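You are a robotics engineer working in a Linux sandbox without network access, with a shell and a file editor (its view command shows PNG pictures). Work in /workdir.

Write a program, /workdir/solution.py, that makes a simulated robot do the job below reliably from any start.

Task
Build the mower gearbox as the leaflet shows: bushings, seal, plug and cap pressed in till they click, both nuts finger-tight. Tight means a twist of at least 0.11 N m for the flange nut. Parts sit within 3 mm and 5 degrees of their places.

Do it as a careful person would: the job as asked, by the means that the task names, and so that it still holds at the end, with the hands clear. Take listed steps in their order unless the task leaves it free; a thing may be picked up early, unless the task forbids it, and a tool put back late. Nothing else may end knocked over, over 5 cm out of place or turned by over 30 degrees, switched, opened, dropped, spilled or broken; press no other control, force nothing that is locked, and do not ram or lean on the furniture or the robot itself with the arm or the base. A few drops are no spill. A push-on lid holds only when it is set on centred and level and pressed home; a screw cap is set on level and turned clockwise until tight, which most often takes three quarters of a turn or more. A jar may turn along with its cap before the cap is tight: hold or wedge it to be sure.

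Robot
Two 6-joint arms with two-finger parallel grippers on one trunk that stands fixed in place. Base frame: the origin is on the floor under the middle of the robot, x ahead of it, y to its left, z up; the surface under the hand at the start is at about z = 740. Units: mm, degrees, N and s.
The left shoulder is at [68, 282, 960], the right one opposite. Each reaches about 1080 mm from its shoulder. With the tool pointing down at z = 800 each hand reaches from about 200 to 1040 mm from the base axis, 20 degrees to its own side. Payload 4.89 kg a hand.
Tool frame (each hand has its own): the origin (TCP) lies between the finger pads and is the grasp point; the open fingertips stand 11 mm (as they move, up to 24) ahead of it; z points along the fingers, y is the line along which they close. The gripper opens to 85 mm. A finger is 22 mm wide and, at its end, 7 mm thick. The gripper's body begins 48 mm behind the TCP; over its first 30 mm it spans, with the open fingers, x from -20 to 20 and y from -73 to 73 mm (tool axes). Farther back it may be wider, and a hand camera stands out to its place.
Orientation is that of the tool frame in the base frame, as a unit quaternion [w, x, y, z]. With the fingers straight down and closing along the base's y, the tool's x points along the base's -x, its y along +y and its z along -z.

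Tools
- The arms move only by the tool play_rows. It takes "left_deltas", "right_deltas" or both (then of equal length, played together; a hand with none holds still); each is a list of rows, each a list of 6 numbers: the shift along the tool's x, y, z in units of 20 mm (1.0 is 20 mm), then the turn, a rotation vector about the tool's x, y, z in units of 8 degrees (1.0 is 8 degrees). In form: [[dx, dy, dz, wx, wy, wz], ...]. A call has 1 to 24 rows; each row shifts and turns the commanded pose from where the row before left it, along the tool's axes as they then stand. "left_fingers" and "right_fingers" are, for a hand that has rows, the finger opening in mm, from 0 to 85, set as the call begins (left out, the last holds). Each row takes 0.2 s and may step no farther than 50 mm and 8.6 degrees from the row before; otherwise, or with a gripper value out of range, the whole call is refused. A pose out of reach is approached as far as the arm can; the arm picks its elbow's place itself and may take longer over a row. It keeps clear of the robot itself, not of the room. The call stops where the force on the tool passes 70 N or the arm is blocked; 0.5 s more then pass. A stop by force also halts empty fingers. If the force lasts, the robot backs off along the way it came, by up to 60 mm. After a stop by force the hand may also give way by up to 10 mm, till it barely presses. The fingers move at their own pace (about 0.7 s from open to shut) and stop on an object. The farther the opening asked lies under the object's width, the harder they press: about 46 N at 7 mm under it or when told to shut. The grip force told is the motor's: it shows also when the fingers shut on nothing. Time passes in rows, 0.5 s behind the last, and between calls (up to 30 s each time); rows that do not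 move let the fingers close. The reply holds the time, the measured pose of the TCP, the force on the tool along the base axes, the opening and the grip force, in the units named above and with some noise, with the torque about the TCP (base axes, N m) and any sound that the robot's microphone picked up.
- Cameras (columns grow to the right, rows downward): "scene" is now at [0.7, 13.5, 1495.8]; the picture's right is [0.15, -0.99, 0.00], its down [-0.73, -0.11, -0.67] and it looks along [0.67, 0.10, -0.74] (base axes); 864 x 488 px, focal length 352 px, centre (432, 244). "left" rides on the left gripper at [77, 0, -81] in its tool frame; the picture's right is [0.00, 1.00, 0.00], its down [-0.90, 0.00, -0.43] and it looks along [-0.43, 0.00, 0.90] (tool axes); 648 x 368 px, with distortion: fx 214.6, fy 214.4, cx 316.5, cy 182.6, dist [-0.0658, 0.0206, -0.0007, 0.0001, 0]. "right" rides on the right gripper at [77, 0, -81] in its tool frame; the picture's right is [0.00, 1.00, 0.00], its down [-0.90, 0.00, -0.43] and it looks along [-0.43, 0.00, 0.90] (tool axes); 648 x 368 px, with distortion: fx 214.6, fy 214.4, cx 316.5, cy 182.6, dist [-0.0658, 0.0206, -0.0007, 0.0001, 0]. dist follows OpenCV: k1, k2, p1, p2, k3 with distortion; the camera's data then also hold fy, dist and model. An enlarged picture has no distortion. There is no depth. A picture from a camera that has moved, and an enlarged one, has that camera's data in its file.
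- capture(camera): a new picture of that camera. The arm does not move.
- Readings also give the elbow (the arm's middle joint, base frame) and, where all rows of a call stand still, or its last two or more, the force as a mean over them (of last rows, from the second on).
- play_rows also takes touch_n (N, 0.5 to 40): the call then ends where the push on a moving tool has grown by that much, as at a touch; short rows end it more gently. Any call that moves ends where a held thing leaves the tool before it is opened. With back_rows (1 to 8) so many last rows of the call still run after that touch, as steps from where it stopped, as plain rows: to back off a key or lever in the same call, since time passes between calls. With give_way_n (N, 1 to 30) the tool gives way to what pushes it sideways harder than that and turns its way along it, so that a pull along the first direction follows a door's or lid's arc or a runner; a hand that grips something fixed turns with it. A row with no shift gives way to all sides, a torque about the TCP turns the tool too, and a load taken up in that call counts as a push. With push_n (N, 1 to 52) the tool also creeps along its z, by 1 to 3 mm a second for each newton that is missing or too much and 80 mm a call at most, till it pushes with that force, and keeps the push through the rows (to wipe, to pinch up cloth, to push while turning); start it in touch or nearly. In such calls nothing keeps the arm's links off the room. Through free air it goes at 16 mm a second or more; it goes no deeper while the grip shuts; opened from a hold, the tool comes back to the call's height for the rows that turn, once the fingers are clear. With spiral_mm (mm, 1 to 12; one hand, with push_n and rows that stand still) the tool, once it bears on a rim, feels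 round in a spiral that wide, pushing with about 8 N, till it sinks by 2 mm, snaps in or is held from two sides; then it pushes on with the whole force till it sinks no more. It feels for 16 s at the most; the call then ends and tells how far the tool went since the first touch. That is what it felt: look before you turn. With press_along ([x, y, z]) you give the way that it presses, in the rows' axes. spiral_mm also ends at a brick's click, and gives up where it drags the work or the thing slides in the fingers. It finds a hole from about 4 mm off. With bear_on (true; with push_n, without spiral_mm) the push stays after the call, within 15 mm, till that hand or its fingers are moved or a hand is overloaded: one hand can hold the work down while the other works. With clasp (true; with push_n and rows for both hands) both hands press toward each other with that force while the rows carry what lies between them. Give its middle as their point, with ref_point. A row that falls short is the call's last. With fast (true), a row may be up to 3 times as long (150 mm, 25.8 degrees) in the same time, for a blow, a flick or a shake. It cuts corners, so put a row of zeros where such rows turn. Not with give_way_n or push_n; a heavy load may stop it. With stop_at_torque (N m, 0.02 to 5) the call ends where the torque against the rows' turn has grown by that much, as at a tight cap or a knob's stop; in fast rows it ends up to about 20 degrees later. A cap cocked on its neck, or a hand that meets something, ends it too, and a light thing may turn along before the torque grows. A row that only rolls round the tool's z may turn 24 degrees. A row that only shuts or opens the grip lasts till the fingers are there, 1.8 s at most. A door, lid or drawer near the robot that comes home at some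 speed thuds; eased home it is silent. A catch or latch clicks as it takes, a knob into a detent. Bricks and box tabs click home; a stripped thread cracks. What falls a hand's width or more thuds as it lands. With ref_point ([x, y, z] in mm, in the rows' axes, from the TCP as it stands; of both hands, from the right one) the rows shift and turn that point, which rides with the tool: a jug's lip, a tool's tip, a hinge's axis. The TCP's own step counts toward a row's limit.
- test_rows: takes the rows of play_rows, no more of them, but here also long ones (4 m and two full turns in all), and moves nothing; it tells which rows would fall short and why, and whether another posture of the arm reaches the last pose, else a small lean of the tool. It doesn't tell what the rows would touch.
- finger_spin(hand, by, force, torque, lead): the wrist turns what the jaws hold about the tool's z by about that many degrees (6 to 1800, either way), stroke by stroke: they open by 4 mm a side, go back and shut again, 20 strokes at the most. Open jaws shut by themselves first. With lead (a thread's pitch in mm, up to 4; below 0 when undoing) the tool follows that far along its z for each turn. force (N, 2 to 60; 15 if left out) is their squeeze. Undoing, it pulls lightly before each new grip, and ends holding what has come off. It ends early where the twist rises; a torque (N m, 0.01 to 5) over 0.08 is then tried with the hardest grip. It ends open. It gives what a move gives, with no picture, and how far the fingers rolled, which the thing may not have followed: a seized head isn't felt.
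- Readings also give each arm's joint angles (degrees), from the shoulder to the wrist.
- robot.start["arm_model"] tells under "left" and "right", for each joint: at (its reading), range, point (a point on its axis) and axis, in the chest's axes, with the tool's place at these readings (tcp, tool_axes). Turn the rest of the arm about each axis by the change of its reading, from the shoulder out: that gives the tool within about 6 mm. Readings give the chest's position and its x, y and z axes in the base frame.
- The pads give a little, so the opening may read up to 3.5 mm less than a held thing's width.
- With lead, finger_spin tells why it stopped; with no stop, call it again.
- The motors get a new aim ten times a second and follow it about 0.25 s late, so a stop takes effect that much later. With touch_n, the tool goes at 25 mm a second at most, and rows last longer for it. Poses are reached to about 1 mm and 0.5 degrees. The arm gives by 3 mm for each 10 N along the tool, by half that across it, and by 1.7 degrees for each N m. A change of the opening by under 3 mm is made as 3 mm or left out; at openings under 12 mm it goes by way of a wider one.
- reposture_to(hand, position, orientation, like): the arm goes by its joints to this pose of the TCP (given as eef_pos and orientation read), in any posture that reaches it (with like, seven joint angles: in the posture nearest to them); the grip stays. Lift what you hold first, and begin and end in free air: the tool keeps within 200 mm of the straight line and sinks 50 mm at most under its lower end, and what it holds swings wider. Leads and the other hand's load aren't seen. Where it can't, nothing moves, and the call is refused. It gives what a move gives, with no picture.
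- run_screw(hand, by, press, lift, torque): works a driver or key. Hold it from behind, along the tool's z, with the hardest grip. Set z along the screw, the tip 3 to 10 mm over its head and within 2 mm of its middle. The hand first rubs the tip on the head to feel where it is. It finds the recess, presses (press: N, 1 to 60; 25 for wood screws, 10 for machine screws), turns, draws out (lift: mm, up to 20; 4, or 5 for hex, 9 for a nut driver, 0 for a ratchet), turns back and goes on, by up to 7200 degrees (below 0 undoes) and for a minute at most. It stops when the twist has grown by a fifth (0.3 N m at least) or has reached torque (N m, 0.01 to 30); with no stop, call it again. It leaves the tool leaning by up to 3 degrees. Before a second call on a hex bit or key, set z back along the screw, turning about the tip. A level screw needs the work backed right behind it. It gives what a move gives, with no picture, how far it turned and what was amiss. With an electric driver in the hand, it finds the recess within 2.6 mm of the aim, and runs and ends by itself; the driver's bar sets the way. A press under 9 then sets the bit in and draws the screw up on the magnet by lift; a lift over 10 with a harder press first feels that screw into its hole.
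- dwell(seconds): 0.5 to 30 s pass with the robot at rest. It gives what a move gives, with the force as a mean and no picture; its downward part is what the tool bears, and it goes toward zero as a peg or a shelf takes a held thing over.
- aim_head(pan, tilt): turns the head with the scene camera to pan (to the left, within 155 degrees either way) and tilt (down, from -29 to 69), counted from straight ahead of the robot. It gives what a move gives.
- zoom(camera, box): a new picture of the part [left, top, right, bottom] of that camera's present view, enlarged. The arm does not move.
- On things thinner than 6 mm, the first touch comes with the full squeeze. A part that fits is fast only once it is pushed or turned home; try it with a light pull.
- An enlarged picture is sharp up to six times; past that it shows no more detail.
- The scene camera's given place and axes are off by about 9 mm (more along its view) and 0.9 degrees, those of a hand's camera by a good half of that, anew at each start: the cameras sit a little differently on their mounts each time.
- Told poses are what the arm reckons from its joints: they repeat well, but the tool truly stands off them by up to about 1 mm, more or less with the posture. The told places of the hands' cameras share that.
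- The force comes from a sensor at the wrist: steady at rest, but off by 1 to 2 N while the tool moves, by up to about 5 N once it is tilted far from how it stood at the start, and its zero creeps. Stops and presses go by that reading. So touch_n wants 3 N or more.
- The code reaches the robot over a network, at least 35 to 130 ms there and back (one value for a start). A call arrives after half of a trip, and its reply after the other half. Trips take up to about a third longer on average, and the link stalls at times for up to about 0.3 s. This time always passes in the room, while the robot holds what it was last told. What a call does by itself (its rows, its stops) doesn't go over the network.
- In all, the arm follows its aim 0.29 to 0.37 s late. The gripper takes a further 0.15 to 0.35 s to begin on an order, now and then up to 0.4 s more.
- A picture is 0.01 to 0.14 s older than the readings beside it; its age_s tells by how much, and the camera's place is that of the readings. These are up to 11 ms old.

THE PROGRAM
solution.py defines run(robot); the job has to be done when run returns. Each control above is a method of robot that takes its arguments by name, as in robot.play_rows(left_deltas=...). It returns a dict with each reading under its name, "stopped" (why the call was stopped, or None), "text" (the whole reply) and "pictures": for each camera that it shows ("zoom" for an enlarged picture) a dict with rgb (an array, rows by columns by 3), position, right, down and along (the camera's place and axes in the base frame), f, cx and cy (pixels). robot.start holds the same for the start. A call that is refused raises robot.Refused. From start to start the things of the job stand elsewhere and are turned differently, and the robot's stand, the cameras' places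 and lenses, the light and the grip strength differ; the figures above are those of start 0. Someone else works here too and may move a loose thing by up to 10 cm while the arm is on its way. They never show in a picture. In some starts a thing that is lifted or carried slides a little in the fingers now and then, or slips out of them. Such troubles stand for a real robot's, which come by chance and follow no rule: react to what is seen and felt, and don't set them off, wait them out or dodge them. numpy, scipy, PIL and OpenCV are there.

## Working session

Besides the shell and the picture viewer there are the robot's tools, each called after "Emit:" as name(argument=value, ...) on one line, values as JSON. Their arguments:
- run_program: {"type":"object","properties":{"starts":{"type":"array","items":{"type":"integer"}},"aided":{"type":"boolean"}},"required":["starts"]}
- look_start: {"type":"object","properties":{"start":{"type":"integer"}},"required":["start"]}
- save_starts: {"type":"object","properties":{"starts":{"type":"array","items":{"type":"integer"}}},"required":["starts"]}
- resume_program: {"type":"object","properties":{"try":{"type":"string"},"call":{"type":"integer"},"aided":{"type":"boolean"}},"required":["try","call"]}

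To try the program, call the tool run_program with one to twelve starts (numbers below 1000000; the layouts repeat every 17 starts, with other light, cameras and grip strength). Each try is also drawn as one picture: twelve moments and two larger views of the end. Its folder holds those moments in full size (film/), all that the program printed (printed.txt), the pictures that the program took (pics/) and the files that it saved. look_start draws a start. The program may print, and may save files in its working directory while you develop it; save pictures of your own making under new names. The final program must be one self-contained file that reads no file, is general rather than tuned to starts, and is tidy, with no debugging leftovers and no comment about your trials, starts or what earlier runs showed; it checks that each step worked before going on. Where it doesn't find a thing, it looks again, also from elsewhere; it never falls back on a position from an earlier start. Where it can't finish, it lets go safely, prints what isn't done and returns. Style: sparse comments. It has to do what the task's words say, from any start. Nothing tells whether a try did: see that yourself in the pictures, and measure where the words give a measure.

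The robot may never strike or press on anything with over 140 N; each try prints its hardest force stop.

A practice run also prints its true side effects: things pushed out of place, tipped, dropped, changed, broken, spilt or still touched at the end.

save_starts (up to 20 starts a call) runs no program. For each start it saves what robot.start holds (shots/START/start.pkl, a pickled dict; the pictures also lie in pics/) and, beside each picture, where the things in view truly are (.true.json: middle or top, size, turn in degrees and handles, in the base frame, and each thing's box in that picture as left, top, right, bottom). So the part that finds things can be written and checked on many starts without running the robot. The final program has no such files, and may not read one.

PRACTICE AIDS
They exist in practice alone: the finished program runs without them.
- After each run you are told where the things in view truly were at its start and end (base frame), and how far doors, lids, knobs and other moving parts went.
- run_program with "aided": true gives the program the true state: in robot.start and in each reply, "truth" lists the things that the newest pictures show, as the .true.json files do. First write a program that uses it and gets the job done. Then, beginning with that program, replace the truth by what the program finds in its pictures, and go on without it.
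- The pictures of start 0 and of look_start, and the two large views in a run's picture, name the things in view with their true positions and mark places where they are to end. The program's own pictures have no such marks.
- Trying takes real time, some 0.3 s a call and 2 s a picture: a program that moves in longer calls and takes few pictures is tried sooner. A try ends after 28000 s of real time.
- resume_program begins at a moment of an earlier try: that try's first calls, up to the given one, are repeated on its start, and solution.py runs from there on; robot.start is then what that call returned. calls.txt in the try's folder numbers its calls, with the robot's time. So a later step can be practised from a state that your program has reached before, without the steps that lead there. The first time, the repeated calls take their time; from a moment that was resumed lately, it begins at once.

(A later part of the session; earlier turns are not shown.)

```bash
cd /workdir/dev && cat src/40_hand.py src/50_bench.py
```

```text
# ---------------------------------------------------------------- arms

STILL = [0.0] * 6
STIFFNESS = 2.5


class Rig:
    """The robot and its latest readings."""

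    def __init__(self, robot):
        self.robot, self.reply = robot, robot.start
        self.hands = [Hand(self, "left", 1), Hand(self, "right", -1)]

    def call(self, control, **arguments):
        try:
            reply = getattr(self.robot, control)(**arguments)
        except self.robot.Refused as refusal:
            raise Trouble(f"{control} was refused: {refusal}")
        if "left_eef_pos" in reply:
            self.reply = reply
            for hand in self.hands:
                if hand.load:
                    hand.load.T = hand.pose @ hand.hold
        return reply

    def play(self, rows, fingers=None, **options):
        """Plays the rows of one or both hands; tells why they were stopped, if they were."""
        count = max(map(len, rows.values()))
        for first in range(0, count, 24):
            arguments = dict(options)
            for hand, own in rows.items():
                arguments[f"{hand.name}_deltas"] = (own + [STILL] * (count - len(own)))[first:first + 24]
                if fingers is not None:
                    arguments[f"{hand.name}_fingers"] = float(np.clip(fingers, 0, 85))
            stopped = self.call("play_rows", **arguments)["stopped"]
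            if stopped:
                return stopped
        return None

    def go(self, paths, fingers=None):
        """Moves hands through free air; a path is a list of poses, each perhaps with its mm a row."""
        stopped = self.play({hand: hand.rows([*path, None]) for hand, path in paths.items()}, fingers)
        astray = [hand.name for hand in paths if hand.settle() > 12]
        if stopped or astray:
            raise Trouble(f"a move ended early: {stopped or astray}")


class Hand:
    def __init__(self, rig, name, side):
        self.rig, self.name, self.side = rig, name, side
        start = rig.robot.start
        self.lens = start["pictures"][name]
        self.mount = inv(self.pose) @ told_pose(self.lens)
        self.shoulder = np.add(start["chest position"], start["arm_model"][name]["point"][0])
        self.aim, self.camera = self.pose, Camera()
        self.load, self.hold = None, None

    def read(self, key):
        return self.rig.reply[f"{self.name}_{key}"]

    @property
    def pose(self):
        T = move(*self.read("eef_pos"))
        T[:3, :3] = Rotation.from_quat(np.roll(self.read("orientation"), -1)).as_matrix()
        return T

    @property
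    def opening(self):
        return self.read("gripper_width")

    @property
    def force(self):
        return np.array(self.rig.reply.get(f"{self.name}_mean force", self.read("ft_force")), float)

    def plane(self, T):
        """The direction in which the arm stretches out to reach this pose, and its wrist's place."""
        wrist = apply(T, [0, 0, -242]) - self.shoulder
        return bearing(wrist) + self.side * np.degrees(np.arcsin(127 / max(norm(wrist[:2]), 128))), wrist

    def roll(self, T):
        return wrap(heading(T @ DOWN) - self.plane(T)[0])

    def stretch(self, T):
        """The distance that upper arm and forearm, 817 mm together, have to span."""
        angle, wrist = self.plane(T)
        across = turn(z=angle)[:3, 1]
        link = np.cross(T[:3, 2], across)
        joint = wrist - 100 * link / norm(link)
        return norm(joint - across * (joint @ across)) if norm(link) > 0.5 else 1000.0

    def reaches(self, T, spare=0.0):
        return 250 < self.stretch(T) < 797 - spare and abs(self.roll(T)) < 163

    def rows(self, path):
        """Rows along the path from the present aim; the wrist turns the way that avoids its stop."""
        rows = []
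        for leg in path:
            if leg is None:
                rows.append(STILL)
                continue
            goal, step = leg if isinstance(leg, tuple) else (leg, 45.0)
            start = self.aim
            yaws = [self.roll(T) + self.plane(T)[0] for T in (start, goal)]
            tilts = [gap(turn(z=yaw) @ DOWN, T)[3:] for yaw, T in zip(yaws, (start, goal))]
            shift, swing = goal[:3, 3] - start[:3, 3], np.hypot(yaws[1] - yaws[0], norm(tilts[1] - tilts[0]))
            count = int(max(1, np.ceil(norm(shift) / step), np.ceil(swing / min(7.6, step))))
            for t in np.arange(1, count + 1) / count:
                T = tool(start[:3, 3] + t * shift, yaws[0] + t * (yaws[1] - yaws[0]))
                T = T @ turn(*(tilts[0] + t * (tilts[1] - tilts[0])))
                T = move(*turn(z=self.plane(T)[0])[:3, 0] * -np.clip(self.stretch(T) - 802, 0, 60)) @ T
                for left in range(int(norm(T[:3, 3] - self.aim[:3, 3]) / 49) + 1, 0, -1):
                    row = gap(self.aim, T) / left
                    rows.append((row / [20, 20, 20, 8, 8, 8]).tolist())
                    self.aim = self.aim @ screw(row)
        return rows

    def settle(self):
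        """Brings the reckoned aim nearer to the measured pose and tells how far they were apart."""
        off = gap(self.aim, self.pose)
        self.aim = self.aim @ screw(off * np.repeat([1 if norm(off[:3]) > 1 else 0.35, 1 if norm(off[3:]) > 0.5 else 0.35], 3))
        return norm(off[:3]) + norm(off[3:])

    def go(self, *path, fingers=None):
        self.rig.go({self: path}, fingers)

    def blockers(self):
        fingers = Thing(Shape("fingers", [], boxes=gripper_boxes(self.opening + 1.2)[3:]), self.pose)
        return [fingers, self.load] if self.load else [fingers]

    def lowest(self, T):
        """The height of the lowest point of the hand and its load at this pose."""
        points = [corners(b) for b in gripper_boxes(self.opening)]
        if self.load:
            points.append(apply(self.hold, self.load.shape.skin))
        return apply(T, np.vstack(points))[:, 2].min()

    def grip(self, opening):
        self.rig.play({self: [STILL] * 2}, opening)

    def lookouts(self, point, yaw, distance, pitch=0.0, slant=0.0):
        """Poses whose camera sees the point from that far, slant degrees off the fingers' direction.

        Each leans a little more toward the shoulder than the one before.
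        """
        ray = turn(y=-slant)[:3, 2] * distance
        T = tool((0, 0, 0), yaw, pitch) @ move(*-(self.mount @ self.camera.fix)[:3, 3] - ray)
        axis = turn(z=bearing(point - self.shoulder))[:3, 1]
        return filter(self.reaches, (move(*point) @ turn(*-tilt * axis) @ T for tilt in range(0, 50, 4)))

    def zoom(self, box):
        picture = self.rig.call("zoom", camera=self.name, box=[float(b) for b in box])["pictures"]["zoom"]
        view = View(picture, self.camera, self.blockers())
        # The camera's told place and the tool's differ by a little; the tool's is the one that counts.
        view.told[:3, 3] = self.pose[:3, 3] - view.told[:3, :3] @ inv(self.mount)[:3, 3]
        return view

    def snap(self, points, margin=4.0):
        """An enlarged picture of these points and a margin (mm) round them."""
        q = apply(inv(self.pose @ self.mount @ self.camera.fix), np.reshape(points, (-1, 3)))
        lens, xy = self.lens, q[:, :2] / np.maximum(q[:, 2:], 20)
        r2 = np.minimum((xy ** 2).sum(1, keepdims=True), 3)
        uv = lens["f"] * xy * (1 + lens["dist"][0] * r2 + lens["dist"][1] * r2 ** 2) + (lens["cx"], lens["cy"])
        size = np.array(lens["rgb"].shape[1::-1])
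        need = np.ptp(uv, axis=0) + 2 * margin * lens["f"] / np.median(q[:, 2])
        half = size / 2 * np.clip((need / size).max(), 1 / 6, 1)
        middle = np.clip((uv.min(0) + uv.max(0)) / 2, half, size - half)
        return self.zoom([*middle - half, *middle + half])


# ---------------------------------------------------------------- the bench

LOW, HIGH = np.array([330.0, -560.0]), np.array([1170.0, 720.0])
CELL = 4.0
USUAL = {INPUT: 0.55, OUTPUT: 0.65, CLUSTER: 0.68, DOWEL: 0.68}


def stances(shape, z=0.0):
    period = {INPUT: 30, CLUSTER: 360 / 26}.get(shape, shape.period)
    return [move(z=z) @ turn(z=a) for a in np.linspace(0, period, 90 if period == 360 else 4 if period else 1, endpoint=False)]


def showing(views, thing):
    ends = apply(thing.T, [(0, 0, 0), (0, 0, min(thing.shape.height, 56))])
    return [view for view in views if view.shows(view.project(ends)).all()]


def make_out(top, views, shape):
    """The places where a large thing may stand, the likeliest first."""
    def merit(hit):
        own = [view for view in views if view.shows(view.project(hit[1].middle))]
        return hit[0] + max([spot(Thing(shape, hit[1].T), view, 20, slack=(3, 3, 6, 0.3, 0.3, 3), swing=4) for view in own] + [0])

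    return [thing for _, thing in sorted(top.find(shape, stances(shape), 5), key=merit, reverse=True)]


def overlap(a, b):
    """Whether two things would stand in each other."""
    small, large = sorted((a, b), key=lambda thing: thing.shape.radius)
    if norm(a.middle[:2] - b.middle[:2]) > large.shape.radius + large.shape.height:
        return False
    hull = cv2.convexHull(np.float32(large.skin()[:, :2]))
    return cv2.pointPolygonTest(hull, tuple(map(float, small.middle[:2])), True) > -0.6 * small.shape.radius


class Bench:
    """What stands where, as far as the cameras have seen."""

    def __init__(self):
        self.loose, self.wrong, self.rack = [], [], None
        self.cells = np.dstack(np.meshgrid(*(np.arange(a, b, CELL) for a, b in zip(LOW, HIGH)), [BENCH], indexing="ij"))
        self.free = np.zeros(self.cells.shape[:2], bool)
        self.strangers = np.zeros((0, 3))

    def map_wood(self, groups):
        for views in groups:
            tints = [view.tint(self.cells)[view.shows(view.project(self.cells))] for view in views]
            views[0].camera.wood = np.median(np.vstack(tints), axis=0)[:2]
        wood, seen = bare(sum(groups, []), self.cells)
        self.free = cv2.medianBlur(np.uint8(wood), 3) > 0
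        self.taken = seen & ~self.free & (np.cumsum(self.free, axis=0) > 12)

    def map_strangers(self, known):
        """Whatever else covers the wood is taken to be the taller the wider it is."""
        taken = np.uint8(self.taken)
        for thing in known:
            hull = cv2.convexHull(np.int32((thing.skin()[:, 1::-1] - LOW[::-1]) / CELL + 0.5))
            cv2.fillConvexPoly(taken, hull, 0)
            cv2.polylines(taken, [hull], True, 0, 3 + int(thing.shape.height / 10))
        depth = CELL * cv2.distanceTransform(taken, cv2.DIST_L2, 3)
        tops = self.cells + np.minimum(12 + 2.2 * depth, 270)[..., None] * (0, 0, 1)
        self.strangers = tops[depth > CELL]

    def foot(self, camera, place):
        """The height at which a thing stands there: a hole of the rack takes it 6 mm over the bench."""
        if self.rack is not None:
            holes = apply(self.rack.T, [(x, y, 0) for x, y in RACK_HOLES])
            if norm(holes[:, :2] - place[:2], axis=1).min() < 6:
                return camera.bench + 6
        return camera.bench

    def on_wood(self, thing, views):
        """The share of bare wood round a thing."""
        if self.rack is not None and overlap(thing, self.rack):
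            return float(thing.place[2] > self.rack.place[2] + 3)
        wood, seen = bare(views, thing.place + ring(thing.shape.radius + 7, 0)[:, :3])
        return wood.sum() / max(seen.sum(), 1)

    def suspects(self, views, shapes, low, high, known):
        """Things of these shapes that the views of one camera may show, each with its merit."""
        camera, out = views[0].camera, []
        top = TopView(views, low, high, 1.0, camera.bench)
        for shape in shapes:
            found = top.find(shape, stances(shape), 25)
            if self.rack is not None and shape in (INPUT, IDLER, OUTPUT, DOWEL):
                found += [hit for hit in top.find(shape, stances(shape, 6), 25) if overlap(hit[1], self.rack)]
            for _, thing in found:
                own = showing(views, thing)
                if not own or abs(thing.place[2] - self.foot(camera, thing.place)) > 1:
                    continue
                doubt = 0.3 * max(off_colour(thing, own) - 0.7, 0) + max(0.85 - self.on_wood(thing, own), 0)
                if doubt > 0.5 or any(overlap(thing, other) for other in known):
                    continue
                racked = thing.place[2] > camera.bench + 3
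                fits = [Thing(shape, thing.T) for _ in own]
                support = np.mean([fit(t, [view], (1, 1, 0.7, 0.005, 0.005, 5), (1.5, 1.2, 1)) for t, view in zip(fits, own)])
                doubt += 0.1 * max(np.ptp([t.place[:2] for t in fits], axis=0).max() - 1, 0)
                doubt += {IDLER: 0.3 * (not racked), DOWEL: 0.4 * racked}.get(shape, 0)
                out.append((support / USUAL.get(shape, 0.85) - doubt, thing))
        return out

    def admit(self, suspects, wanted):
        """Takes the likeliest suspects as the wanted things."""
        wanted = list(wanted)
        for merit, thing in sorted(suspects, key=lambda hit: -hit[0] + 0.4 * (hit[1].shape is DOWEL)):
            if merit > 0.55 and thing.shape in wanted and not any(overlap(thing, other) for other in self.loose):
                wanted.remove(thing.shape)
                self.loose.append(thing)
        return wanted
```

```bash
cd /workdir/dev && cat src/60_worker.py src/70_job.py
```

```text
# ---------------------------------------------------------------- finding and handling things

# Height of the fingertips over the thing's foot; width there; the turns of the hand that suit it.
Grip = namedtuple("Grip", "tip width every phase x", defaults=(0, 0, 0))
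GRIPS = {
    CASE: Grip(6, 76, 180), COVER: Grip(15, 76, 180), BUSHING: Grip(6.5, 22), INPUT: Grip(32, 15),
    IDLER: Grip(30, 9.9), CLUSTER: Grip(15, 26.7, 30, 15), OUTPUT: Grip(52, 9.9), DOWEL: Grip(13, 10),
    NUT: Grip(3.5, 13.5, 60), PLUG: Grip(9, 16), SEAL: Grip(1.8, 24.2), PULLEY: Grip(1.2, 47.8), CAP: Grip(2.5, 18),
}
BY_THE_BOSS = Grip(35, 24.8, x=BORES[1])
Plan = namedtuple("Plan", "merit hand grip yaw pitch opening")
CRUISE = 118.0


def grasp_pose(thing, grip, yaw, pitch=0.0):
    """A tilted finger takes a low thing near its lower corner."""
    aside = -np.clip(pitch / 3, -5, 5) * (thing.shape.height < 20)
    tip = max(grip.tip, 1.2 + (11 - abs(aside)) * abs(np.sin(np.radians(pitch))))
    if grip.every:
        yaw += wrap(heading(thing.T) + grip.phase - yaw, grip.every)
    return tool(apply(thing.T, (grip.x, 0, tip)), yaw, pitch) @ move(-aside, 0, -fingertip(grip.width))


def above(T, height):
    return move(z=height) @ T


class Worker:
    """Finds the things on the bench, takes them up and puts them down."""

    def __init__(self, robot):
        self.rig, self.bench = Rig(robot), Bench()
        self.hands = self.rig.hands
        self.case, self.built, self.suspects = None, [], []

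    def things(self):
        return [thing for thing in (self.case, self.bench.rack, *self.bench.loose, *self.built) if thing is not None]

    def cloud(self, place, without=()):
        """Points on everything near a place."""
        points = np.vstack([self.bench.strangers] + [t.skin() for t in self.things() if t not in without])
        return points[norm(points[:, :2] - place[:2], axis=1) < 260]

    def home(self, hand):
        return tool((400, 520 * hand.side, BENCH + 270), 0)

    def route(self, hand, goal):
        """Up over everything on the bench, across, and down to the goal."""
        rise = [max(hand.camera.bench + CRUISE - hand.lowest(T), 0) for T in (hand.aim, goal)]
        if norm(goal[:2, 3] - hand.aim[:2, 3]) < 4 and norm(gap(hand.aim, goal)[3:]) < 4:
            return [(goal, 25)]
        path = [(above(hand.aim, rise[0]), 30)] if rise[0] > 3 else []
        return path + [above(goal, rise[1])] + ([None, (goal, 20)] if rise[1] else [])

    def park(self, hand):
        if norm(hand.aim[:3, 3] - self.home(hand)[:3, 3]) > 30:
            hand.go(*self.route(hand, self.home(hand)))

    def travel(self, hand, goal, fingers=None):
        self.park(self.hands[hand.side > 0])
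        hand.go(*self.route(hand, goal), fingers=fingers)

    def look_at(self, hand, point, yaw, distance=245, pitch=0.0, slant=0.0, fingers=None):
        """Brings the camera over a point, or as near to that as reach and room allow."""
        cloud = self.cloud(point)
        for farther in (0, 40, 90):
            for T in hand.lookouts(point, yaw, distance + farther, pitch, slant):
                if hand.lowest(T) > hand.camera.bench + CRUISE and clearance(T, 85, cloud) > 20:
                    return self.travel(hand, T, fingers)
        raise Trouble("there is no place to look from")

    def scan(self, shift=0.0):
        """Both cameras go over the bench; returns the views of each."""
        self.rig.go({hand: self.route(hand, self.home(hand)) for hand in self.hands})
        groups = [[] for _ in self.hands]
        for y, order in ((130, 1), (-130, -1)):
            for x in (470, 645, 820, 1000)[::order]:
                points = [np.array([x - shift, 70 + 260 * hand.side + y + shift, BENCH]) for hand in self.hands]
                self.rig.go({hand: [next(hand.lookouts(p, 0, 320, 0, 10))] for hand, p in zip(self.hands, points)})
                for views, hand, p in zip(groups, self.hands, points):
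                    views.append(hand.snap([p + (a, b, 0) for a in (-125, 125 + 30 * (x > 900)) for b in (-170, 170)], 0))
        return groups

    def calibrate(self, hand, thing):
        base, views = hand.plane(tool(thing.place, 0))[0], []
        for yaw, distance, pitch, slant in ((-110, 270, 0, 12), (-50, 300, -20, 24), (0, 250, 0, 0), (110, 270, 0, 12),
                                            (110, 250, 20, 8)):
            self.look_at(hand, thing.middle, base + yaw, distance, pitch, slant)
            views.append(hand.snap(thing.skin(), 12))
        return calibrate(thing, views)

    def explore(self):
        """Finds the castings, corrects both cameras on them, and then makes out the other things."""
        groups = self.scan()
        views = sum(groups, [])
        top = TopView(views, LOW, HIGH, 3.0, BENCH)
        case, cover, rack = (make_out(top, views, shape)[0] for shape in (CASE, COVER, RACK))
        for hand in self.hands:
            thing = min((case, cover), key=lambda t: norm(t.place[:2] - hand.shoulder[:2]))
            support = self.calibrate(hand, thing)
            note("calibrated", hand.name, thing.shape.name, support, gap(np.eye(4), hand.camera.fix), thing.place)
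        for thing in (case, cover, rack):
            fit(thing, showing(views, thing), STANDING, (4, 3, 2, 1.5))
        self.case, self.bench.rack, self.bench.loose = case, rack, [cover]
        self.bench.map_wood(groups)
        for views, low, high in zip(groups, ((LOW[0], 0), LOW), (HIGH, (HIGH[0], 140))):
            self.suspects += self.bench.suspects(views, KIT, low, high, [case, cover])
        missing = self.bench.admit(self.suspects, [shape for shape in KIT for _ in range(KIT[shape][0])])
        self.bench.map_strangers(self.things())
        note("missing", [s.name for s in missing], [(t.shape.name, t.place.round().tolist()) for t in self.bench.loose])

    def grasps(self, thing, hands, pitches=(0,), grip=None):
        """The ways to take a thing with room for the fingers, the best first."""
        grip = grip or GRIPS[thing.shape]
        cloud, plans = self.cloud(thing.place, [thing]), []
        if grip is BY_THE_BOSS:
            skin = thing.shape.skin
            cloud = np.vstack([cloud, apply(thing.T, skin[(skin[:, 2] > 40) & (np.abs(skin[:, 0] - grip.x) > 20)])])
        yaws = heading(thing.T) + grip.phase + np.arange(0, 360, grip.every or 15)
        for hand, yaw, pitch in ((h, y, p) for h in hands for y in yaws for p in pitches):
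            T = grasp_pose(thing, grip, yaw, pitch)
            if not (hand.reaches(T) and hand.reaches(above(T, 100), -12)):
                continue
            for spare in (18, 9):
                opening = min(grip.width + spare, 85)
                room = clearance(T, opening, cloud)
                if room > 4:
                    merit = min(room, 14) + spare / 3 - abs(hand.roll(T)) / 25 - abs(pitch) / 4 - hand.stretch(T) / 100
                    plans.append(Plan(merit, hand, grip, yaw, pitch, opening))
                    break
        return sorted(plans, key=lambda plan: -plan.merit)

    def inspect(self, hand, thing, yaw, fingers=None):
        """Measures a thing from above; tells whether it is there and of its kind."""
        large = thing.shape in (CASE, COVER)
        self.look_at(hand, apply(thing.T, (0, 0, min(thing.shape.height, 50))), yaw, 235, 0, 6 * large, fingers)
        view, seen = hand.snap(thing.skin(), 14), Thing(thing.shape, thing.T)
        seen.T = move(z=self.bench.foot(hand.camera, seen.place) - seen.place[2]) @ seen.T
        others = [other for other in self.things() if other is not thing]
        support = spot(seen, view, 10, others, swing=8 if large else 180)
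        note("inspect", thing.shape.name, support, seen.place - thing.place, 0 if large else off_colour(seen, [view]))
        show("inspect", view, [seen], others)
        if support < 0.6 or not large and off_colour(seen, [view]) > 2.2:
            return False
        thing.T = seen.T
        return True

    def take(self, thing, plan):
        hand, grip = plan.hand, plan.grip
        if not self.inspect(hand, thing, plan.yaw, plan.opening):
            raise Trouble(f"the {thing.shape.name} is not where it was")
        T = grasp_pose(thing, grip, plan.yaw, plan.pitch)
        hand.go(*self.route(hand, above(T, 25)), (T, 8.5))
        hand.grip(max(grip.width - (2.5 if thing.shape is SEAL else 10), 0))
        hand.settle()
        note("gripped", hand.opening, hand.read("grip_force"), hand.force, gap(T, hand.pose))
        if abs(hand.opening - grip.width + 1) > 3:
            hand.grip(plan.opening)
            raise Trouble(f"the {thing.shape.name} was not gripped")
        hand.load, hand.hold = thing, inv(hand.pose) @ thing.T
        hand.hold[1, 3] -= apply(hand.hold, (grip.x, 0, grip.tip))[1]
        if grip.every:
            hand.hold = hand.hold @ turn(z=wrap(heading(hand.pose @ DOWN) - heading(thing.T) - grip.phase, grip.every))
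        if thing in self.bench.loose:
            self.bench.loose.remove(thing)

    def measure_load(self, hand):
        """Sees how the load sits in the fingers now."""
        thing = hand.load
        view = hand.snap(thing.skin(), 8)
        view.blockers.remove(thing)
        seen, free = Thing(thing.shape, thing.T), Thing(thing.shape, thing.T)
        support = fit(seen, [view], (1.5, 1.5, 0.01, 0.005, 0.005, 3), (1.5, 1.2, 0.8, 0.5, 0.3))
        other = fit(free, [view], (1.5, 1.5, 1.5, 2, 2, 3), (1.5, 1.2, 0.8, 0.5, 0.3))
        note("load", support, gap(thing.T, seen.T), other, gap(thing.T, free.T), "hold", (inv(hand.pose) @ seen.T)[:3, 3], hand.force)
        show("load", view, [Thing(thing.shape, thing.T)])
        if support > 0.45:
            thing.T = seen.T
            hand.hold = inv(hand.pose) @ thing.T

    def release(self, hand, spare=9):
        width = hand.opening
        hand.load = None
        hand.grip(width + spare)

# ---------------------------------------------------------------- the gearbox

# Where a part's foot ends up in the case, and the height at which it can first touch something.
Seat = namedtuple("Seat", "shape x y z entry")
LEAFLET = [
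    *(Seat(BUSHING, x, 0, 4.3, 12) for x in BORES),
    Seat(INPUT, BORES[0], 0, 3.5, 16), Seat(IDLER, BORES[1], 0, 3.5, 16),
    Seat(CLUSTER, BORES[1], 0, 16, 58.5),
    Seat(OUTPUT, BORES[2], 0, 3.5, 23),
    *(Seat(DOWEL, x, y, 13, 24) for x, y in DOWEL_HOLES),
    Seat(COVER, 0, 0, 24, 71),
    *(Seat(NUT, x, y, 57, 71) for x, y in STUDS),
    Seat(PLUG, BORES[1], 0, 61, 69), Seat(SEAL, BORES[2], 0, 69, 91.2),
    Seat(PULLEY, BORES[0], 0, 69, 94.8),
    Seat(CAP, BORES[0], 0, 84.5, 94.8),
]
PRESSED = (BUSHING, PLUG, SEAL, CAP)


class Builder(Worker):
    def part(self, shape):
        return next(thing for thing in self.built if thing.shape is shape)

    def phase(self, shape):
        """A turn in the case that lets a part go on, and after how many degrees the next one comes."""
        if shape in (CLUSTER, OUTPUT):
            mate = heading(inv(self.case.T) @ self.part(INPUT if shape is CLUSTER else CLUSTER).T)
            return (180 - wrap(mate, 30) * 12) / 26, 360 / 26
        if shape is PULLEY:
            return heading(inv(self.case.T) @ self.part(INPUT).T), 60
        return 0, 360 if shape is COVER else 15

    def seatings(self, hand, seat, hold, width):
        """The poses of the hand that put its load into the seat, the best first."""
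        cloud, found = self.cloud(self.case.place, [hand.load]), []
        first, every = self.phase(seat.shape)
        for yaw in first + np.arange(0, 359, every):
            T = self.case.T @ move(seat.x, seat.y, seat.z) @ turn(z=yaw) @ inv(hold)
            if hand.reaches(T) and hand.reaches(above(T, CRUISE - seat.z), -5):
                room = clearance(above(T, 3), min(width + 9, 85), cloud)
                along = abs(wrap(heading(T @ DOWN) - heading(self.case.T), 180))
                found.append((min(room, 8) - along / 30 - abs(hand.roll(T)) / 60, room, yaw))
        return [yaw for _, room, yaw in sorted(found, reverse=True) if room > 0.5]

    def shift_case(self, T):
        for thing in self.built:
            thing.T = T @ inv(self.case.T) @ thing.T
        self.case.T = T

    def measure_case(self, hand):
        view = hand.snap(self.case.skin(), 8)
        casting = next((thing for thing in self.built if thing.shape is COVER), self.case)
        seen = Thing(casting.shape, casting.T)
        support = fit(seen, [view], (2, 2, 1.5, 0.005, 0.005, 2), (3, 2, 1.5, 1, 0.7, 0.5), [t for t in self.built if t is not casting])
        note("case", support, gap(casting.T, seen.T), seen.place)
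        show("case", view, [seen], [t for t in self.built if t is not casting])
        if support > 0.5:
            self.shift_case(seen.T @ inv(casting.T) @ self.case.T)

    def lower(self, hand, goal, force, step=3.0):
        """Goes down toward the goal till it is pushed back that hard; returns the height that is left."""
        path = [(above(goal, -force / STIFFNESS - 2), step), None, None]
        stopped = self.rig.play({hand: hand.rows(path)}, touch_n=force)
        left = hand.pose[2, 3] - goal[2, 3]
        if stopped:
            hand.aim = above(goal, left)
        note("lower", left, hand.read("moment"), gap(goal, hand.pose))
        return left

    def press(self, hand, goal, force, **options):
        self.rig.play({hand: [STILL] * 12}, push_n=force, **options)
        left = hand.pose[2, 3] - goal[2, 3]
        hand.aim = hand.pose @ move(z=hand.read("ft_force")[2] / STIFFNESS)
        note("press", left, hand.read("moment"), gap(goal, hand.pose))
        return left

    def install(self, seat):
        shape = seat.shape
        for thing in sorted((t for t in self.bench.loose if t.shape is shape), key=lambda t: t.place[0]):
            plans = (plan for plan in self.grasps(thing, self.hands)
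                     if self.seatings(plan.hand, seat, inv(grasp_pose(thing, plan.grip, plan.yaw)) @ thing.T, plan.grip.width))
            plan = next(plans, None)
            if plan:
                break
        else:
            raise Trouble(f"the {shape.name} is out of reach")
        hand = plan.hand
        note("plan", shape.name, hand.name, plan.merit, plan.yaw, plan.opening)
        self.take(thing, plan)
        yaw = self.seatings(hand, seat, hand.hold, plan.grip.width)[0]

        def seated():
            return self.case.T @ move(seat.x, seat.y, seat.z) @ turn(z=yaw) @ inv(hand.hold)

        self.travel(hand, above(seated(), CRUISE - seat.z) @ move(x=-150 if shape is COVER else -35))
        self.measure_load(hand)
        self.measure_case(hand)
        goal = seated()
        hand.go(above(goal, CRUISE - seat.z), (above(goal, seat.entry - seat.z + 16), 25), (above(goal, seat.entry - seat.z + 4), 6))
        note("over", gap(goal, hand.pose))
        left = self.lower(hand, goal, 6 if shape is NUT else 8)
        if left > (seat.entry - seat.z - 2.5 if shape in PRESSED + (NUT,) else 2):
            left = self.press(hand, goal, 12, spiral_mm=3)
            hand.aim = hand.pose
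        if shape is NUT:
            for _ in range(5):
                reply = self.rig.call("finger_spin", hand=hand.name, by=1800, force=20, torque=0.16, lead=1.25)
                note("spin", hand.pose[2, 3] - goal[2, 3])
                hand.aim = hand.pose
                if reply["stopped"]:
                    break
        self.release(hand)
        self.built.append(thing)
        if shape in PRESSED:
            top = tool(apply(self.case.T, (seat.x, seat.y, seat.z + shape.height)), heading(goal @ DOWN)) @ move(z=-23.6)
            hand.go((above(top, max(left, 0) + 6), 8))
            hand.grip(12.5 if shape is SEAL else 0)
            self.lower(hand, top, 4)
            self.press(hand, top, 50)
            if self.rig.play({hand: hand.rows([(above(top, 10), 10)])}, 25 if shape is SEAL else 0):
                hand.aim = hand.pose
            hand.settle()
        hand.go((above(hand.aim, goal[2, 3] - hand.aim[2, 3] + CRUISE - seat.z), 20), above(goal, CRUISE - seat.z) @ move(x=-35))
        self.measure_case(hand)
        want = self.case.T @ move(seat.x, seat.y, seat.z)
        thing.T = want @ turn(z=heading(inv(want) @ thing.T))
        view = hand.snap(thing.skin(), 6)
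        others = [self.case, *self.built]
        fit(thing, [view], (0.3, 0.3, 2, 0.3, 0.3, 3), (2, 1.5, 1), others)
        fit_phase(thing, view, others)
        support = fit(thing, [view], (0.3, 0.3, 2, 0.3, 0.3, 3), (1, 0.6, 0.4), others)
        note("verify", support, gap(want, thing.T), wrap(yaw))
        show("verify", view, [thing], others)
        thing.T = want @ turn(z=heading(inv(want) @ thing.T))
```

```bash
cd /workdir/dev && cat devhooks.py tail_phys.py build.py S.py mos.py; cat /tmp/t5.py; ls /workdir /workdir/runs /workdir/shots; nproc; free -g
```

```text
import pickle, time, os, traceback
np.set_printoptions(suppress=True, precision=2, linewidth=250)
LOG = open('log.txt', 'w', buffering=1)
def note(*a):
    LOG.write('      ' + ' '.join('%.2f' % x if isinstance(x, (float, np.floating)) else str(x) for x in a) + '\n')
class Spy:
    def __init__(s, robot, n=0): s.r, s.n, s.start, s.Refused, s.t0 = robot, n, robot.start, robot.Refused, time.time(); s.known = None
    def __getattr__(s, name):
        def f(**k):
            s.n += 1; r = getattr(s.r, name)(**k)
            if name not in ('zoom', 'capture'):
                o = ' '.join(f"{a}={len(b) if a.endswith('deltas') else round(b, 1) if isinstance(b, float) else b}" for a, b in k.items()).replace('_deltas', '')
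                hs = [h for h in ('left', 'right') if h + '_deltas' in k or k.get('hand') == h]
                st = ' '.join(f"{r[h + '_eef_pos']} F{r[h + '_ft_force']} w{r[h + '_gripper_width']}" for h in hs)
                extra = [l for l in r['text'].split('\n') if not l.startswith(('time', 'left_', 'right_', 'left joints', 'right joints', 'chest', 'head pan'))]
                LOG.write(f"#{s.n} t={r.get('time')} r={time.time()-s.t0:.0f} {name.replace('play_rows', '')} {o} {st} {' | '.join(extra).replace('the force on the tool changed by as much as was asked; the commanded pose now lies on the row' + chr(39) + 's line, as far along as the tool got', 'TOUCH')}\n")
            return r
        return f
class P(pickle.Pickler):
    def persistent_id(s, o):
        if isinstance(o, Spy): return 'robot'
        if isinstance(o, (type, Shape, Grip)):
            for k, v in globals().items():
                if v is o: return k
class U(pickle.Unpickler):
    def persistent_load(s, k): return s.robot if k == 'robot' else globals()[k]
def save(job, tag):
    n = job.rig.robot.n
    P(open(f'state_{tag}.pkl', 'wb')).dump((n, job)); LOG.write(f'=== state {tag} at call {n}\n')
def load(spy, path):
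    u = U(open(path, 'rb')); u.robot = spy; spy.n, job = u.load(); return job
def show(tag, view, things, others=()):
    """dev: overlay picture and everything needed to refit offline"""
    os.makedirs('v', exist_ok=True); n = len(os.listdir('v')) // 2
    im = np.ascontiguousarray(view.rgb[..., ::-1]).copy(); raw = cv2.imencode('.png', im)[1]
    for t in things:
        for q in view.trace(t, others)[1]: cv2.circle(im, tuple((q * 16).astype(int).tolist()), 10, (0, 255, 0), -1, cv2.LINE_AA, 4)
    cv2.imwrite(f'v/{n:03d}_{tag}.jpg', im)
    P(open(f'v/{n:03d}_{tag}.pkl', 'wb')).dump(dict(png=raw, told=view.told, K=view.K, camera=view.camera, blockers=view.blockers, things=list(things), others=list(others)))
    note('view', n, tag)
RESUME, LAST = None, 99
def run(robot):
    spy = Spy(robot)
    if RESUME: job = load(spy, RESUME[0]); first = RESUME[1]
    else: job = Builder(spy); job.explore(); first = 0
    for k, seat in enumerate(LEAFLET):
        if k < first: continue
        save(job, k)
        if k == LAST: break
        try: job.install(seat)
        except Trouble as t: print(k, t); note('TROUBLE', t); break
import sys,glob
def source(*tails):
    s=''.join(open(f).read() for f in sorted(glob.glob('/workdir/dev/src/*.py')))
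    return s+''.join(('\n'+t+'\n') if '=' in t else open('/workdir/dev/'+t+'.py').read() for t in tails)
if __name__=='__main__':
    s=source(*sys.argv[1:]); compile(s,'solution.py','exec')
    open('/workdir/solution.py','w').write(s); print(len(s.splitlines()),'lines')
import sys,pickle,glob,json,time; sys.path.insert(0,'/workdir/dev')
from build import source
open('/tmp/_sol.py','w').write(source())
exec(compile(source(),'/tmp/_sol.py','exec'))
np.set_printoptions(suppress=True,precision=2,linewidth=200)
def draw(view,things,others=(),sc=1,col=(0,255,0),im=None):
    if im is None: im=cv2.resize(view.rgb[...,::-1],None,fx=sc,fy=sc,interpolation=cv2.INTER_CUBIC).copy()
    for t in things:
        for q in view.trace(t,others)[1]: cv2.circle(im,tuple((((q+.5)*sc-.5)*16).astype(int).tolist()),12,col,-1,cv2.LINE_AA,4)
    return im
def sheet(ims,cols,path='/tmp/a.png',w=None):
    w=w or ims[0].shape[1]; h=int(ims[0].shape[0]*w/ims[0].shape[1]); ims=[cv2.resize(i,(w,h),interpolation=cv2.INTER_AREA) for i in ims]
    while len(ims)%cols: ims.append(ims[0]*0)
    cv2.imwrite(path,np.vstack([np.hstack(ims[k:k+cols]) for k in range(0,len(ims),cols)]))
def label(im,t): cv2.putText(im,t,(4,18),0,.55,(0,0,0),3); cv2.putText(im,t,(4,18),0,.55,(0,255,255),1); return im
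NAMES={'gear case':CASE,'gear cover':COVER,'bronze bushing':BUSHING,'input shaft':INPUT,'idler shaft':IDLER,'cluster gear':CLUSTER,'output gear':OUTPUT,'dowel pin':DOWEL,'flange nut':NUT,'vent plug':PLUG,'oil seal':SEAL,'drive pulley':PULLEY,'push cap':CAP}
def truth(start):
    out=[]
    for f in glob.glob(f'/workdir/shots/{start%17}/pics/*.true.json'):
        for t in json.load(open(f))['things']:
            if not any(o['name']==t['name'] and o['centre']==t['centre'] for o in out): out.append(t)
    return out
def view_of(r,fix,w=85): return View(r,fix,[Thing(Shape('g',[],boxes=gripper_boxes(w)[3:]),r['tcp'])])
def load_survey(d):
    o=pickle.load(open(d+'/survey.pkl','rb')); fix={h:Camera() for h in ('left','right')}; V={}; info={}
    for h in fix:
        n,T,raws=o[h+'_cal']; sh={'case':CASE,'cover':COVER}[n]; vs=[view_of(r,fix[h]) for r in raws]; th=Thing(sh,T)
        q=calibrate(th,vs)
        info[h]=(th,q,vs); V[h]=[view_of(r,fix[h]) for r in o['tiles'][h]]
    return o,fix,V,info
class _U(pickle.Unpickler):
    def persistent_load(s,k): return None if k=='robot' else globals()[k]
    def find_class(s,m,n): return globals()[n] if n in globals() and not m.startswith(('numpy','builtins')) else super().find_class(m,n)
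def load_state(p): return _U(open(p,'rb')).load()[1]
def note(*a): print('   ',*a)
def bench_map(job,sc=3):
    B=job.bench; im=np.dstack([B.free*110]*3).astype('u1'); im=cv2.resize(im,None,fx=sc,fy=sc,interpolation=cv2.INTER_NEAREST)
    for p in B.strangers: ij=np.int32((p[:2]-LOW)/CELL*sc+.5); im[ij[0]:ij[0]+sc,ij[1]:ij[1]+sc,2]=min(80+p[2]-740,255)
    for t in job.things(): ij=np.int32((t.skin()[:,:2]-LOW)/CELL*sc+.5); im[ij[:,0],ij[:,1]]=(0,255,0)
    return np.ascontiguousarray(im[::-1,::-1])
def pic(f):
    j=json.load(open(f+'.json')); j['rgb']=cv2.imread(f+'.png')[...,::-1].copy(); return j
MOUNT=move(77,0,-81); MOUNT[:3,:3]=np.c_[[0,1,0],[-0.9011,0,-0.4336],[-0.4336,0,0.9011]]
def view_file(f,cam,w=85):
    p=pic(f); return View(p,cam,[Thing(Shape('g',[],boxes=gripper_boxes(w)[3:]),told_pose(p)@inv(MOUNT))])
def zooms(d): return [f[:-4] for f in sorted(glob.glob(d+'/pics/*_zoom.png'))]
def scan_views(d):
    z=zooms(d)[:16]; cams=[Camera(),Camera()]
    return [[view_file(f,cams[k]) for f in z[k::2]] for k in (0,1)]
def show(*a): pass
def load_view(f):
    d=_U(open(f,'rb')).load(); T=d['told']; K=d['K']
    p=dict(rgb=cv2.imdecode(d['png'],1)[...,::-1].copy(),position=T[:3,3],right=T[:3,0],down=T[:3,1],along=T[:3,2],f=K[0,0],cx=K[0,2],cy=K[1,2])
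    return View(p,d['camera'],d['blockers']),d['things'],d['others']
import sys, cv2, numpy as np
def mos(files, out, cols=3, w=648):
    ims=[]
    for f in files:
        i=cv2.imread(f); i=cv2.resize(i,(w,int(w*372/648)),interpolation=cv2.INTER_AREA)
        cv2.putText(i,f.split('/')[-1][:-4],(4,16),0,0.5,(0,255,255),1); ims.append(i)
    while len(ims)%cols: ims.append(np.zeros_like(ims[0]))
    cv2.imwrite(out,np.vstack([np.hstack(ims[k:k+cols]) for k in range(0,len(ims),cols)]))
if __name__=='__main__':
    mos(sys.argv[4:],sys.argv[1],int(sys.argv[2]),int(sys.argv[3]))
exec(open('/workdir/dev/S.py').read())
ims=[]
for d in sorted(glob.glob('runs/009_*')):
    s=int(d.split('start')[1]); o,fix,V,info=load_survey(d); tr=truth(s); t0=time.time(); B=Bench()
    B.map_wood(list(V.values()))
    top=TopView(V['left']+V['right'],LOW,HIGH,3,740); big=[]
    for sh in (CASE,COVER,RACK):
        (sc,t),=top.find(sh,stances(sh)); vs=showing(V['left']+V['right'],t); q=fit(t,vs,STANDING,(4,3,2,1.5)); big.append(t); print(sh.name,'%.2f %.2f'%(sc,q),end='; ')
    B.rack=big[2]; S=[]
    for h,lo,hi in (('left',(LOW[0],0),HIGH),('right',LOW,(HIGH[0],140))): S+=B.suspects(V[h],KIT,lo,hi,big[:2])
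    left=B.admit(S,[sh for sh in KIT for _ in range(KIT[sh][0])]); B.map_strangers(big+B.loose)
    def ok(t): return any(NAMES[x['name']] is t.shape and norm(np.array(x['centre'][:2])-t.place[:2])<4 for x in tr)
    print('start',s,'missing',[x.name for x in left],'unconfirmed',[(t.shape.name,t.place[:2].round().tolist()) for t in B.loose if not ok(t)],'%.1f s'%(time.time()-t0))
    print('    ',' '.join('%s %.2f|%.2f'%(sh.name[:5],min([max(m for m,t in S if t.shape is sh and norm(t.place-u.place)<4) for u in B.loose if u.shape is sh] or [0]),max([m for m,t in S if t.shape is sh and not any(u.shape is sh and norm(t.place-u.place)<6 for u in B.loose)] or [0])) for sh in KIT))
    im=np.dstack([B.free*110]*3).astype('u1'); ij=np.int32((B.strangers[:,:2]-LOW)/CELL+.5); im[ij[:,0],ij[:,1],2]=np.minimum(80+B.strangers[:,2]-740,255)
    for t in big+B.loose: ij=np.int32((t.skin()[:,:2]-LOW)/CELL+.5); im[ij[:,0],ij[:,1]]=(0,255,0)
    ims.append(label(np.ascontiguousarray(im[::-1,::-1]),str(s)))
sheet(ims,4,w=460)
/workdir:
dev
pics
runs
shots
solution.py
start0

/workdir/runs:
001_start0
003_start0
004_start5
004_start7
005_start1
005_start2
005_start3
005_start4
005_start6
005_start8
006_start5
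006_start7
007_start5
008_start10
008_start8
009_start0
009_start1
009_start10
009_start12
009_start2
009_start3
009_start4
009_start8
010_start5
010_start7
011_start5
011_start7
012_start7
013_start7
014_start7
015_start7
016_start7
017_start7

/workdir/shots:
0
1
10
11
12
13
14
15
16
2
3
4
5
6
7
8
9
2
               total        used        free      shared  buff/cache   available
Mem:               3           0           3           0           0           3
Swap:              0           0           0
```

View /workdir/start0/pics/000_scene.png

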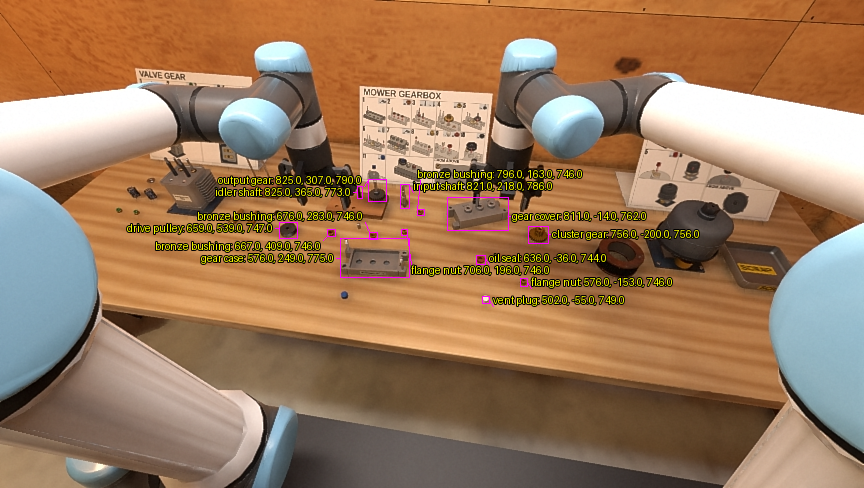

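```bash
cd /workdir && ls runs/001_start0/pics | head -40; ls runs/013_start7/v runs/014_start7/v runs/015_start7/v runs/016_start7/v runs/017_start7/v | grep -v pkl | tr '\n' ' '; ls pics | head; ls /tmp/*.png | head -50; du -sh runs; df -h /workdir | tail -1
```

```text
000_left.json
000_left.png
000_right.json
000_right.png
000_scene.json
000_scene.png
001_zoom.json
001_zoom.png
002_zoom.json
002_zoom.png
003_zoom.json
003_zoom.png
004_zoom.json
004_zoom.png
005_zoom.json
005_zoom.png
006_zoom.json
006_zoom.png
007_zoom.json
007_zoom.png
008_zoom.json
008_zoom.png
runs/013_start7/v: 000_load.jpg 001_case.jpg 002_case.jpg 003_verify.jpg 004_load.jpg 005_case.jpg 006_case.jpg 007_verify.jpg 008_load.jpg 009_case.jpg 010_case.jpg 011_verify.jpg 012_load.jpg 013_case.jpg 014_case.jpg 015_verify.jpg 016_load.jpg 017_case.jpg 018_case.jpg 019_verify.jpg 020_load.jpg 021_case.jpg 022_case.jpg 023_verify.jpg 024_load.jpg 025_case.jpg 026_case.jpg 027_verify.jpg  runs/014_start7/v: 000_load.jpg 001_case.jpg 002_case.jpg 003_verify.jpg 004_load.jpg 005_case.jpg 006_case.jpg 007_verify.jpg 008_load.jpg 009_case.jpg 010_case.jpg 011_verify.jpg 012_load.jpg 013_case.jpg 014_case.jpg 015_verify.jpg 016_load.jpg 017_case.jpg 018_case.jpg 019_verify.jpg  runs/015_start7/v: 000_inspect.jpg 001_load.jpg 002_case.jpg 003_case.jpg 004_verify.jpg 005_inspect.jpg  runs/016_start7/v: 000_inspect.jpg 001_load.jpg 002_case.jpg 003_case.jpg 004_verify.jpg 005_inspect.jpg 006_load.jpg 007_case.jpg  runs/017_start7/v: 000_inspect.jpg 001_load.jpg 002_case.jpg 003_case.jpg 004_verify.jpg 005_inspect.jpg 006_load.jpg 007_case.jpg 008_case.jpg 009_verify.jpg 010_inspect.jpg 011_load.jpg 012_case.jpg 013_case.jpg 014_verify.jpg 015_inspect.jpg 016_load.jpg 017_case.jpg 018_case.jpg 019_verify.jpg /tmp/a.png
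/tmp/b.png
/tmp/m0.png
/tmp/m1.png
/tmp/m2.png
708M	runs
/dev/vda        252G  2.2G   80G   3% /
```

```bash
cd /workdir && python3 dev/mos.py /tmp/a.png 3 600 runs/001_start0/pics/00[1-8]_zoom.png; python3 dev/mos.py /tmp/b.png 4 480 runs/013_start7/v/*load.jpg runs/014_start7/v/*load.jpg runs/017_start7/v/*load.jpg
```

```text
(no output)
```

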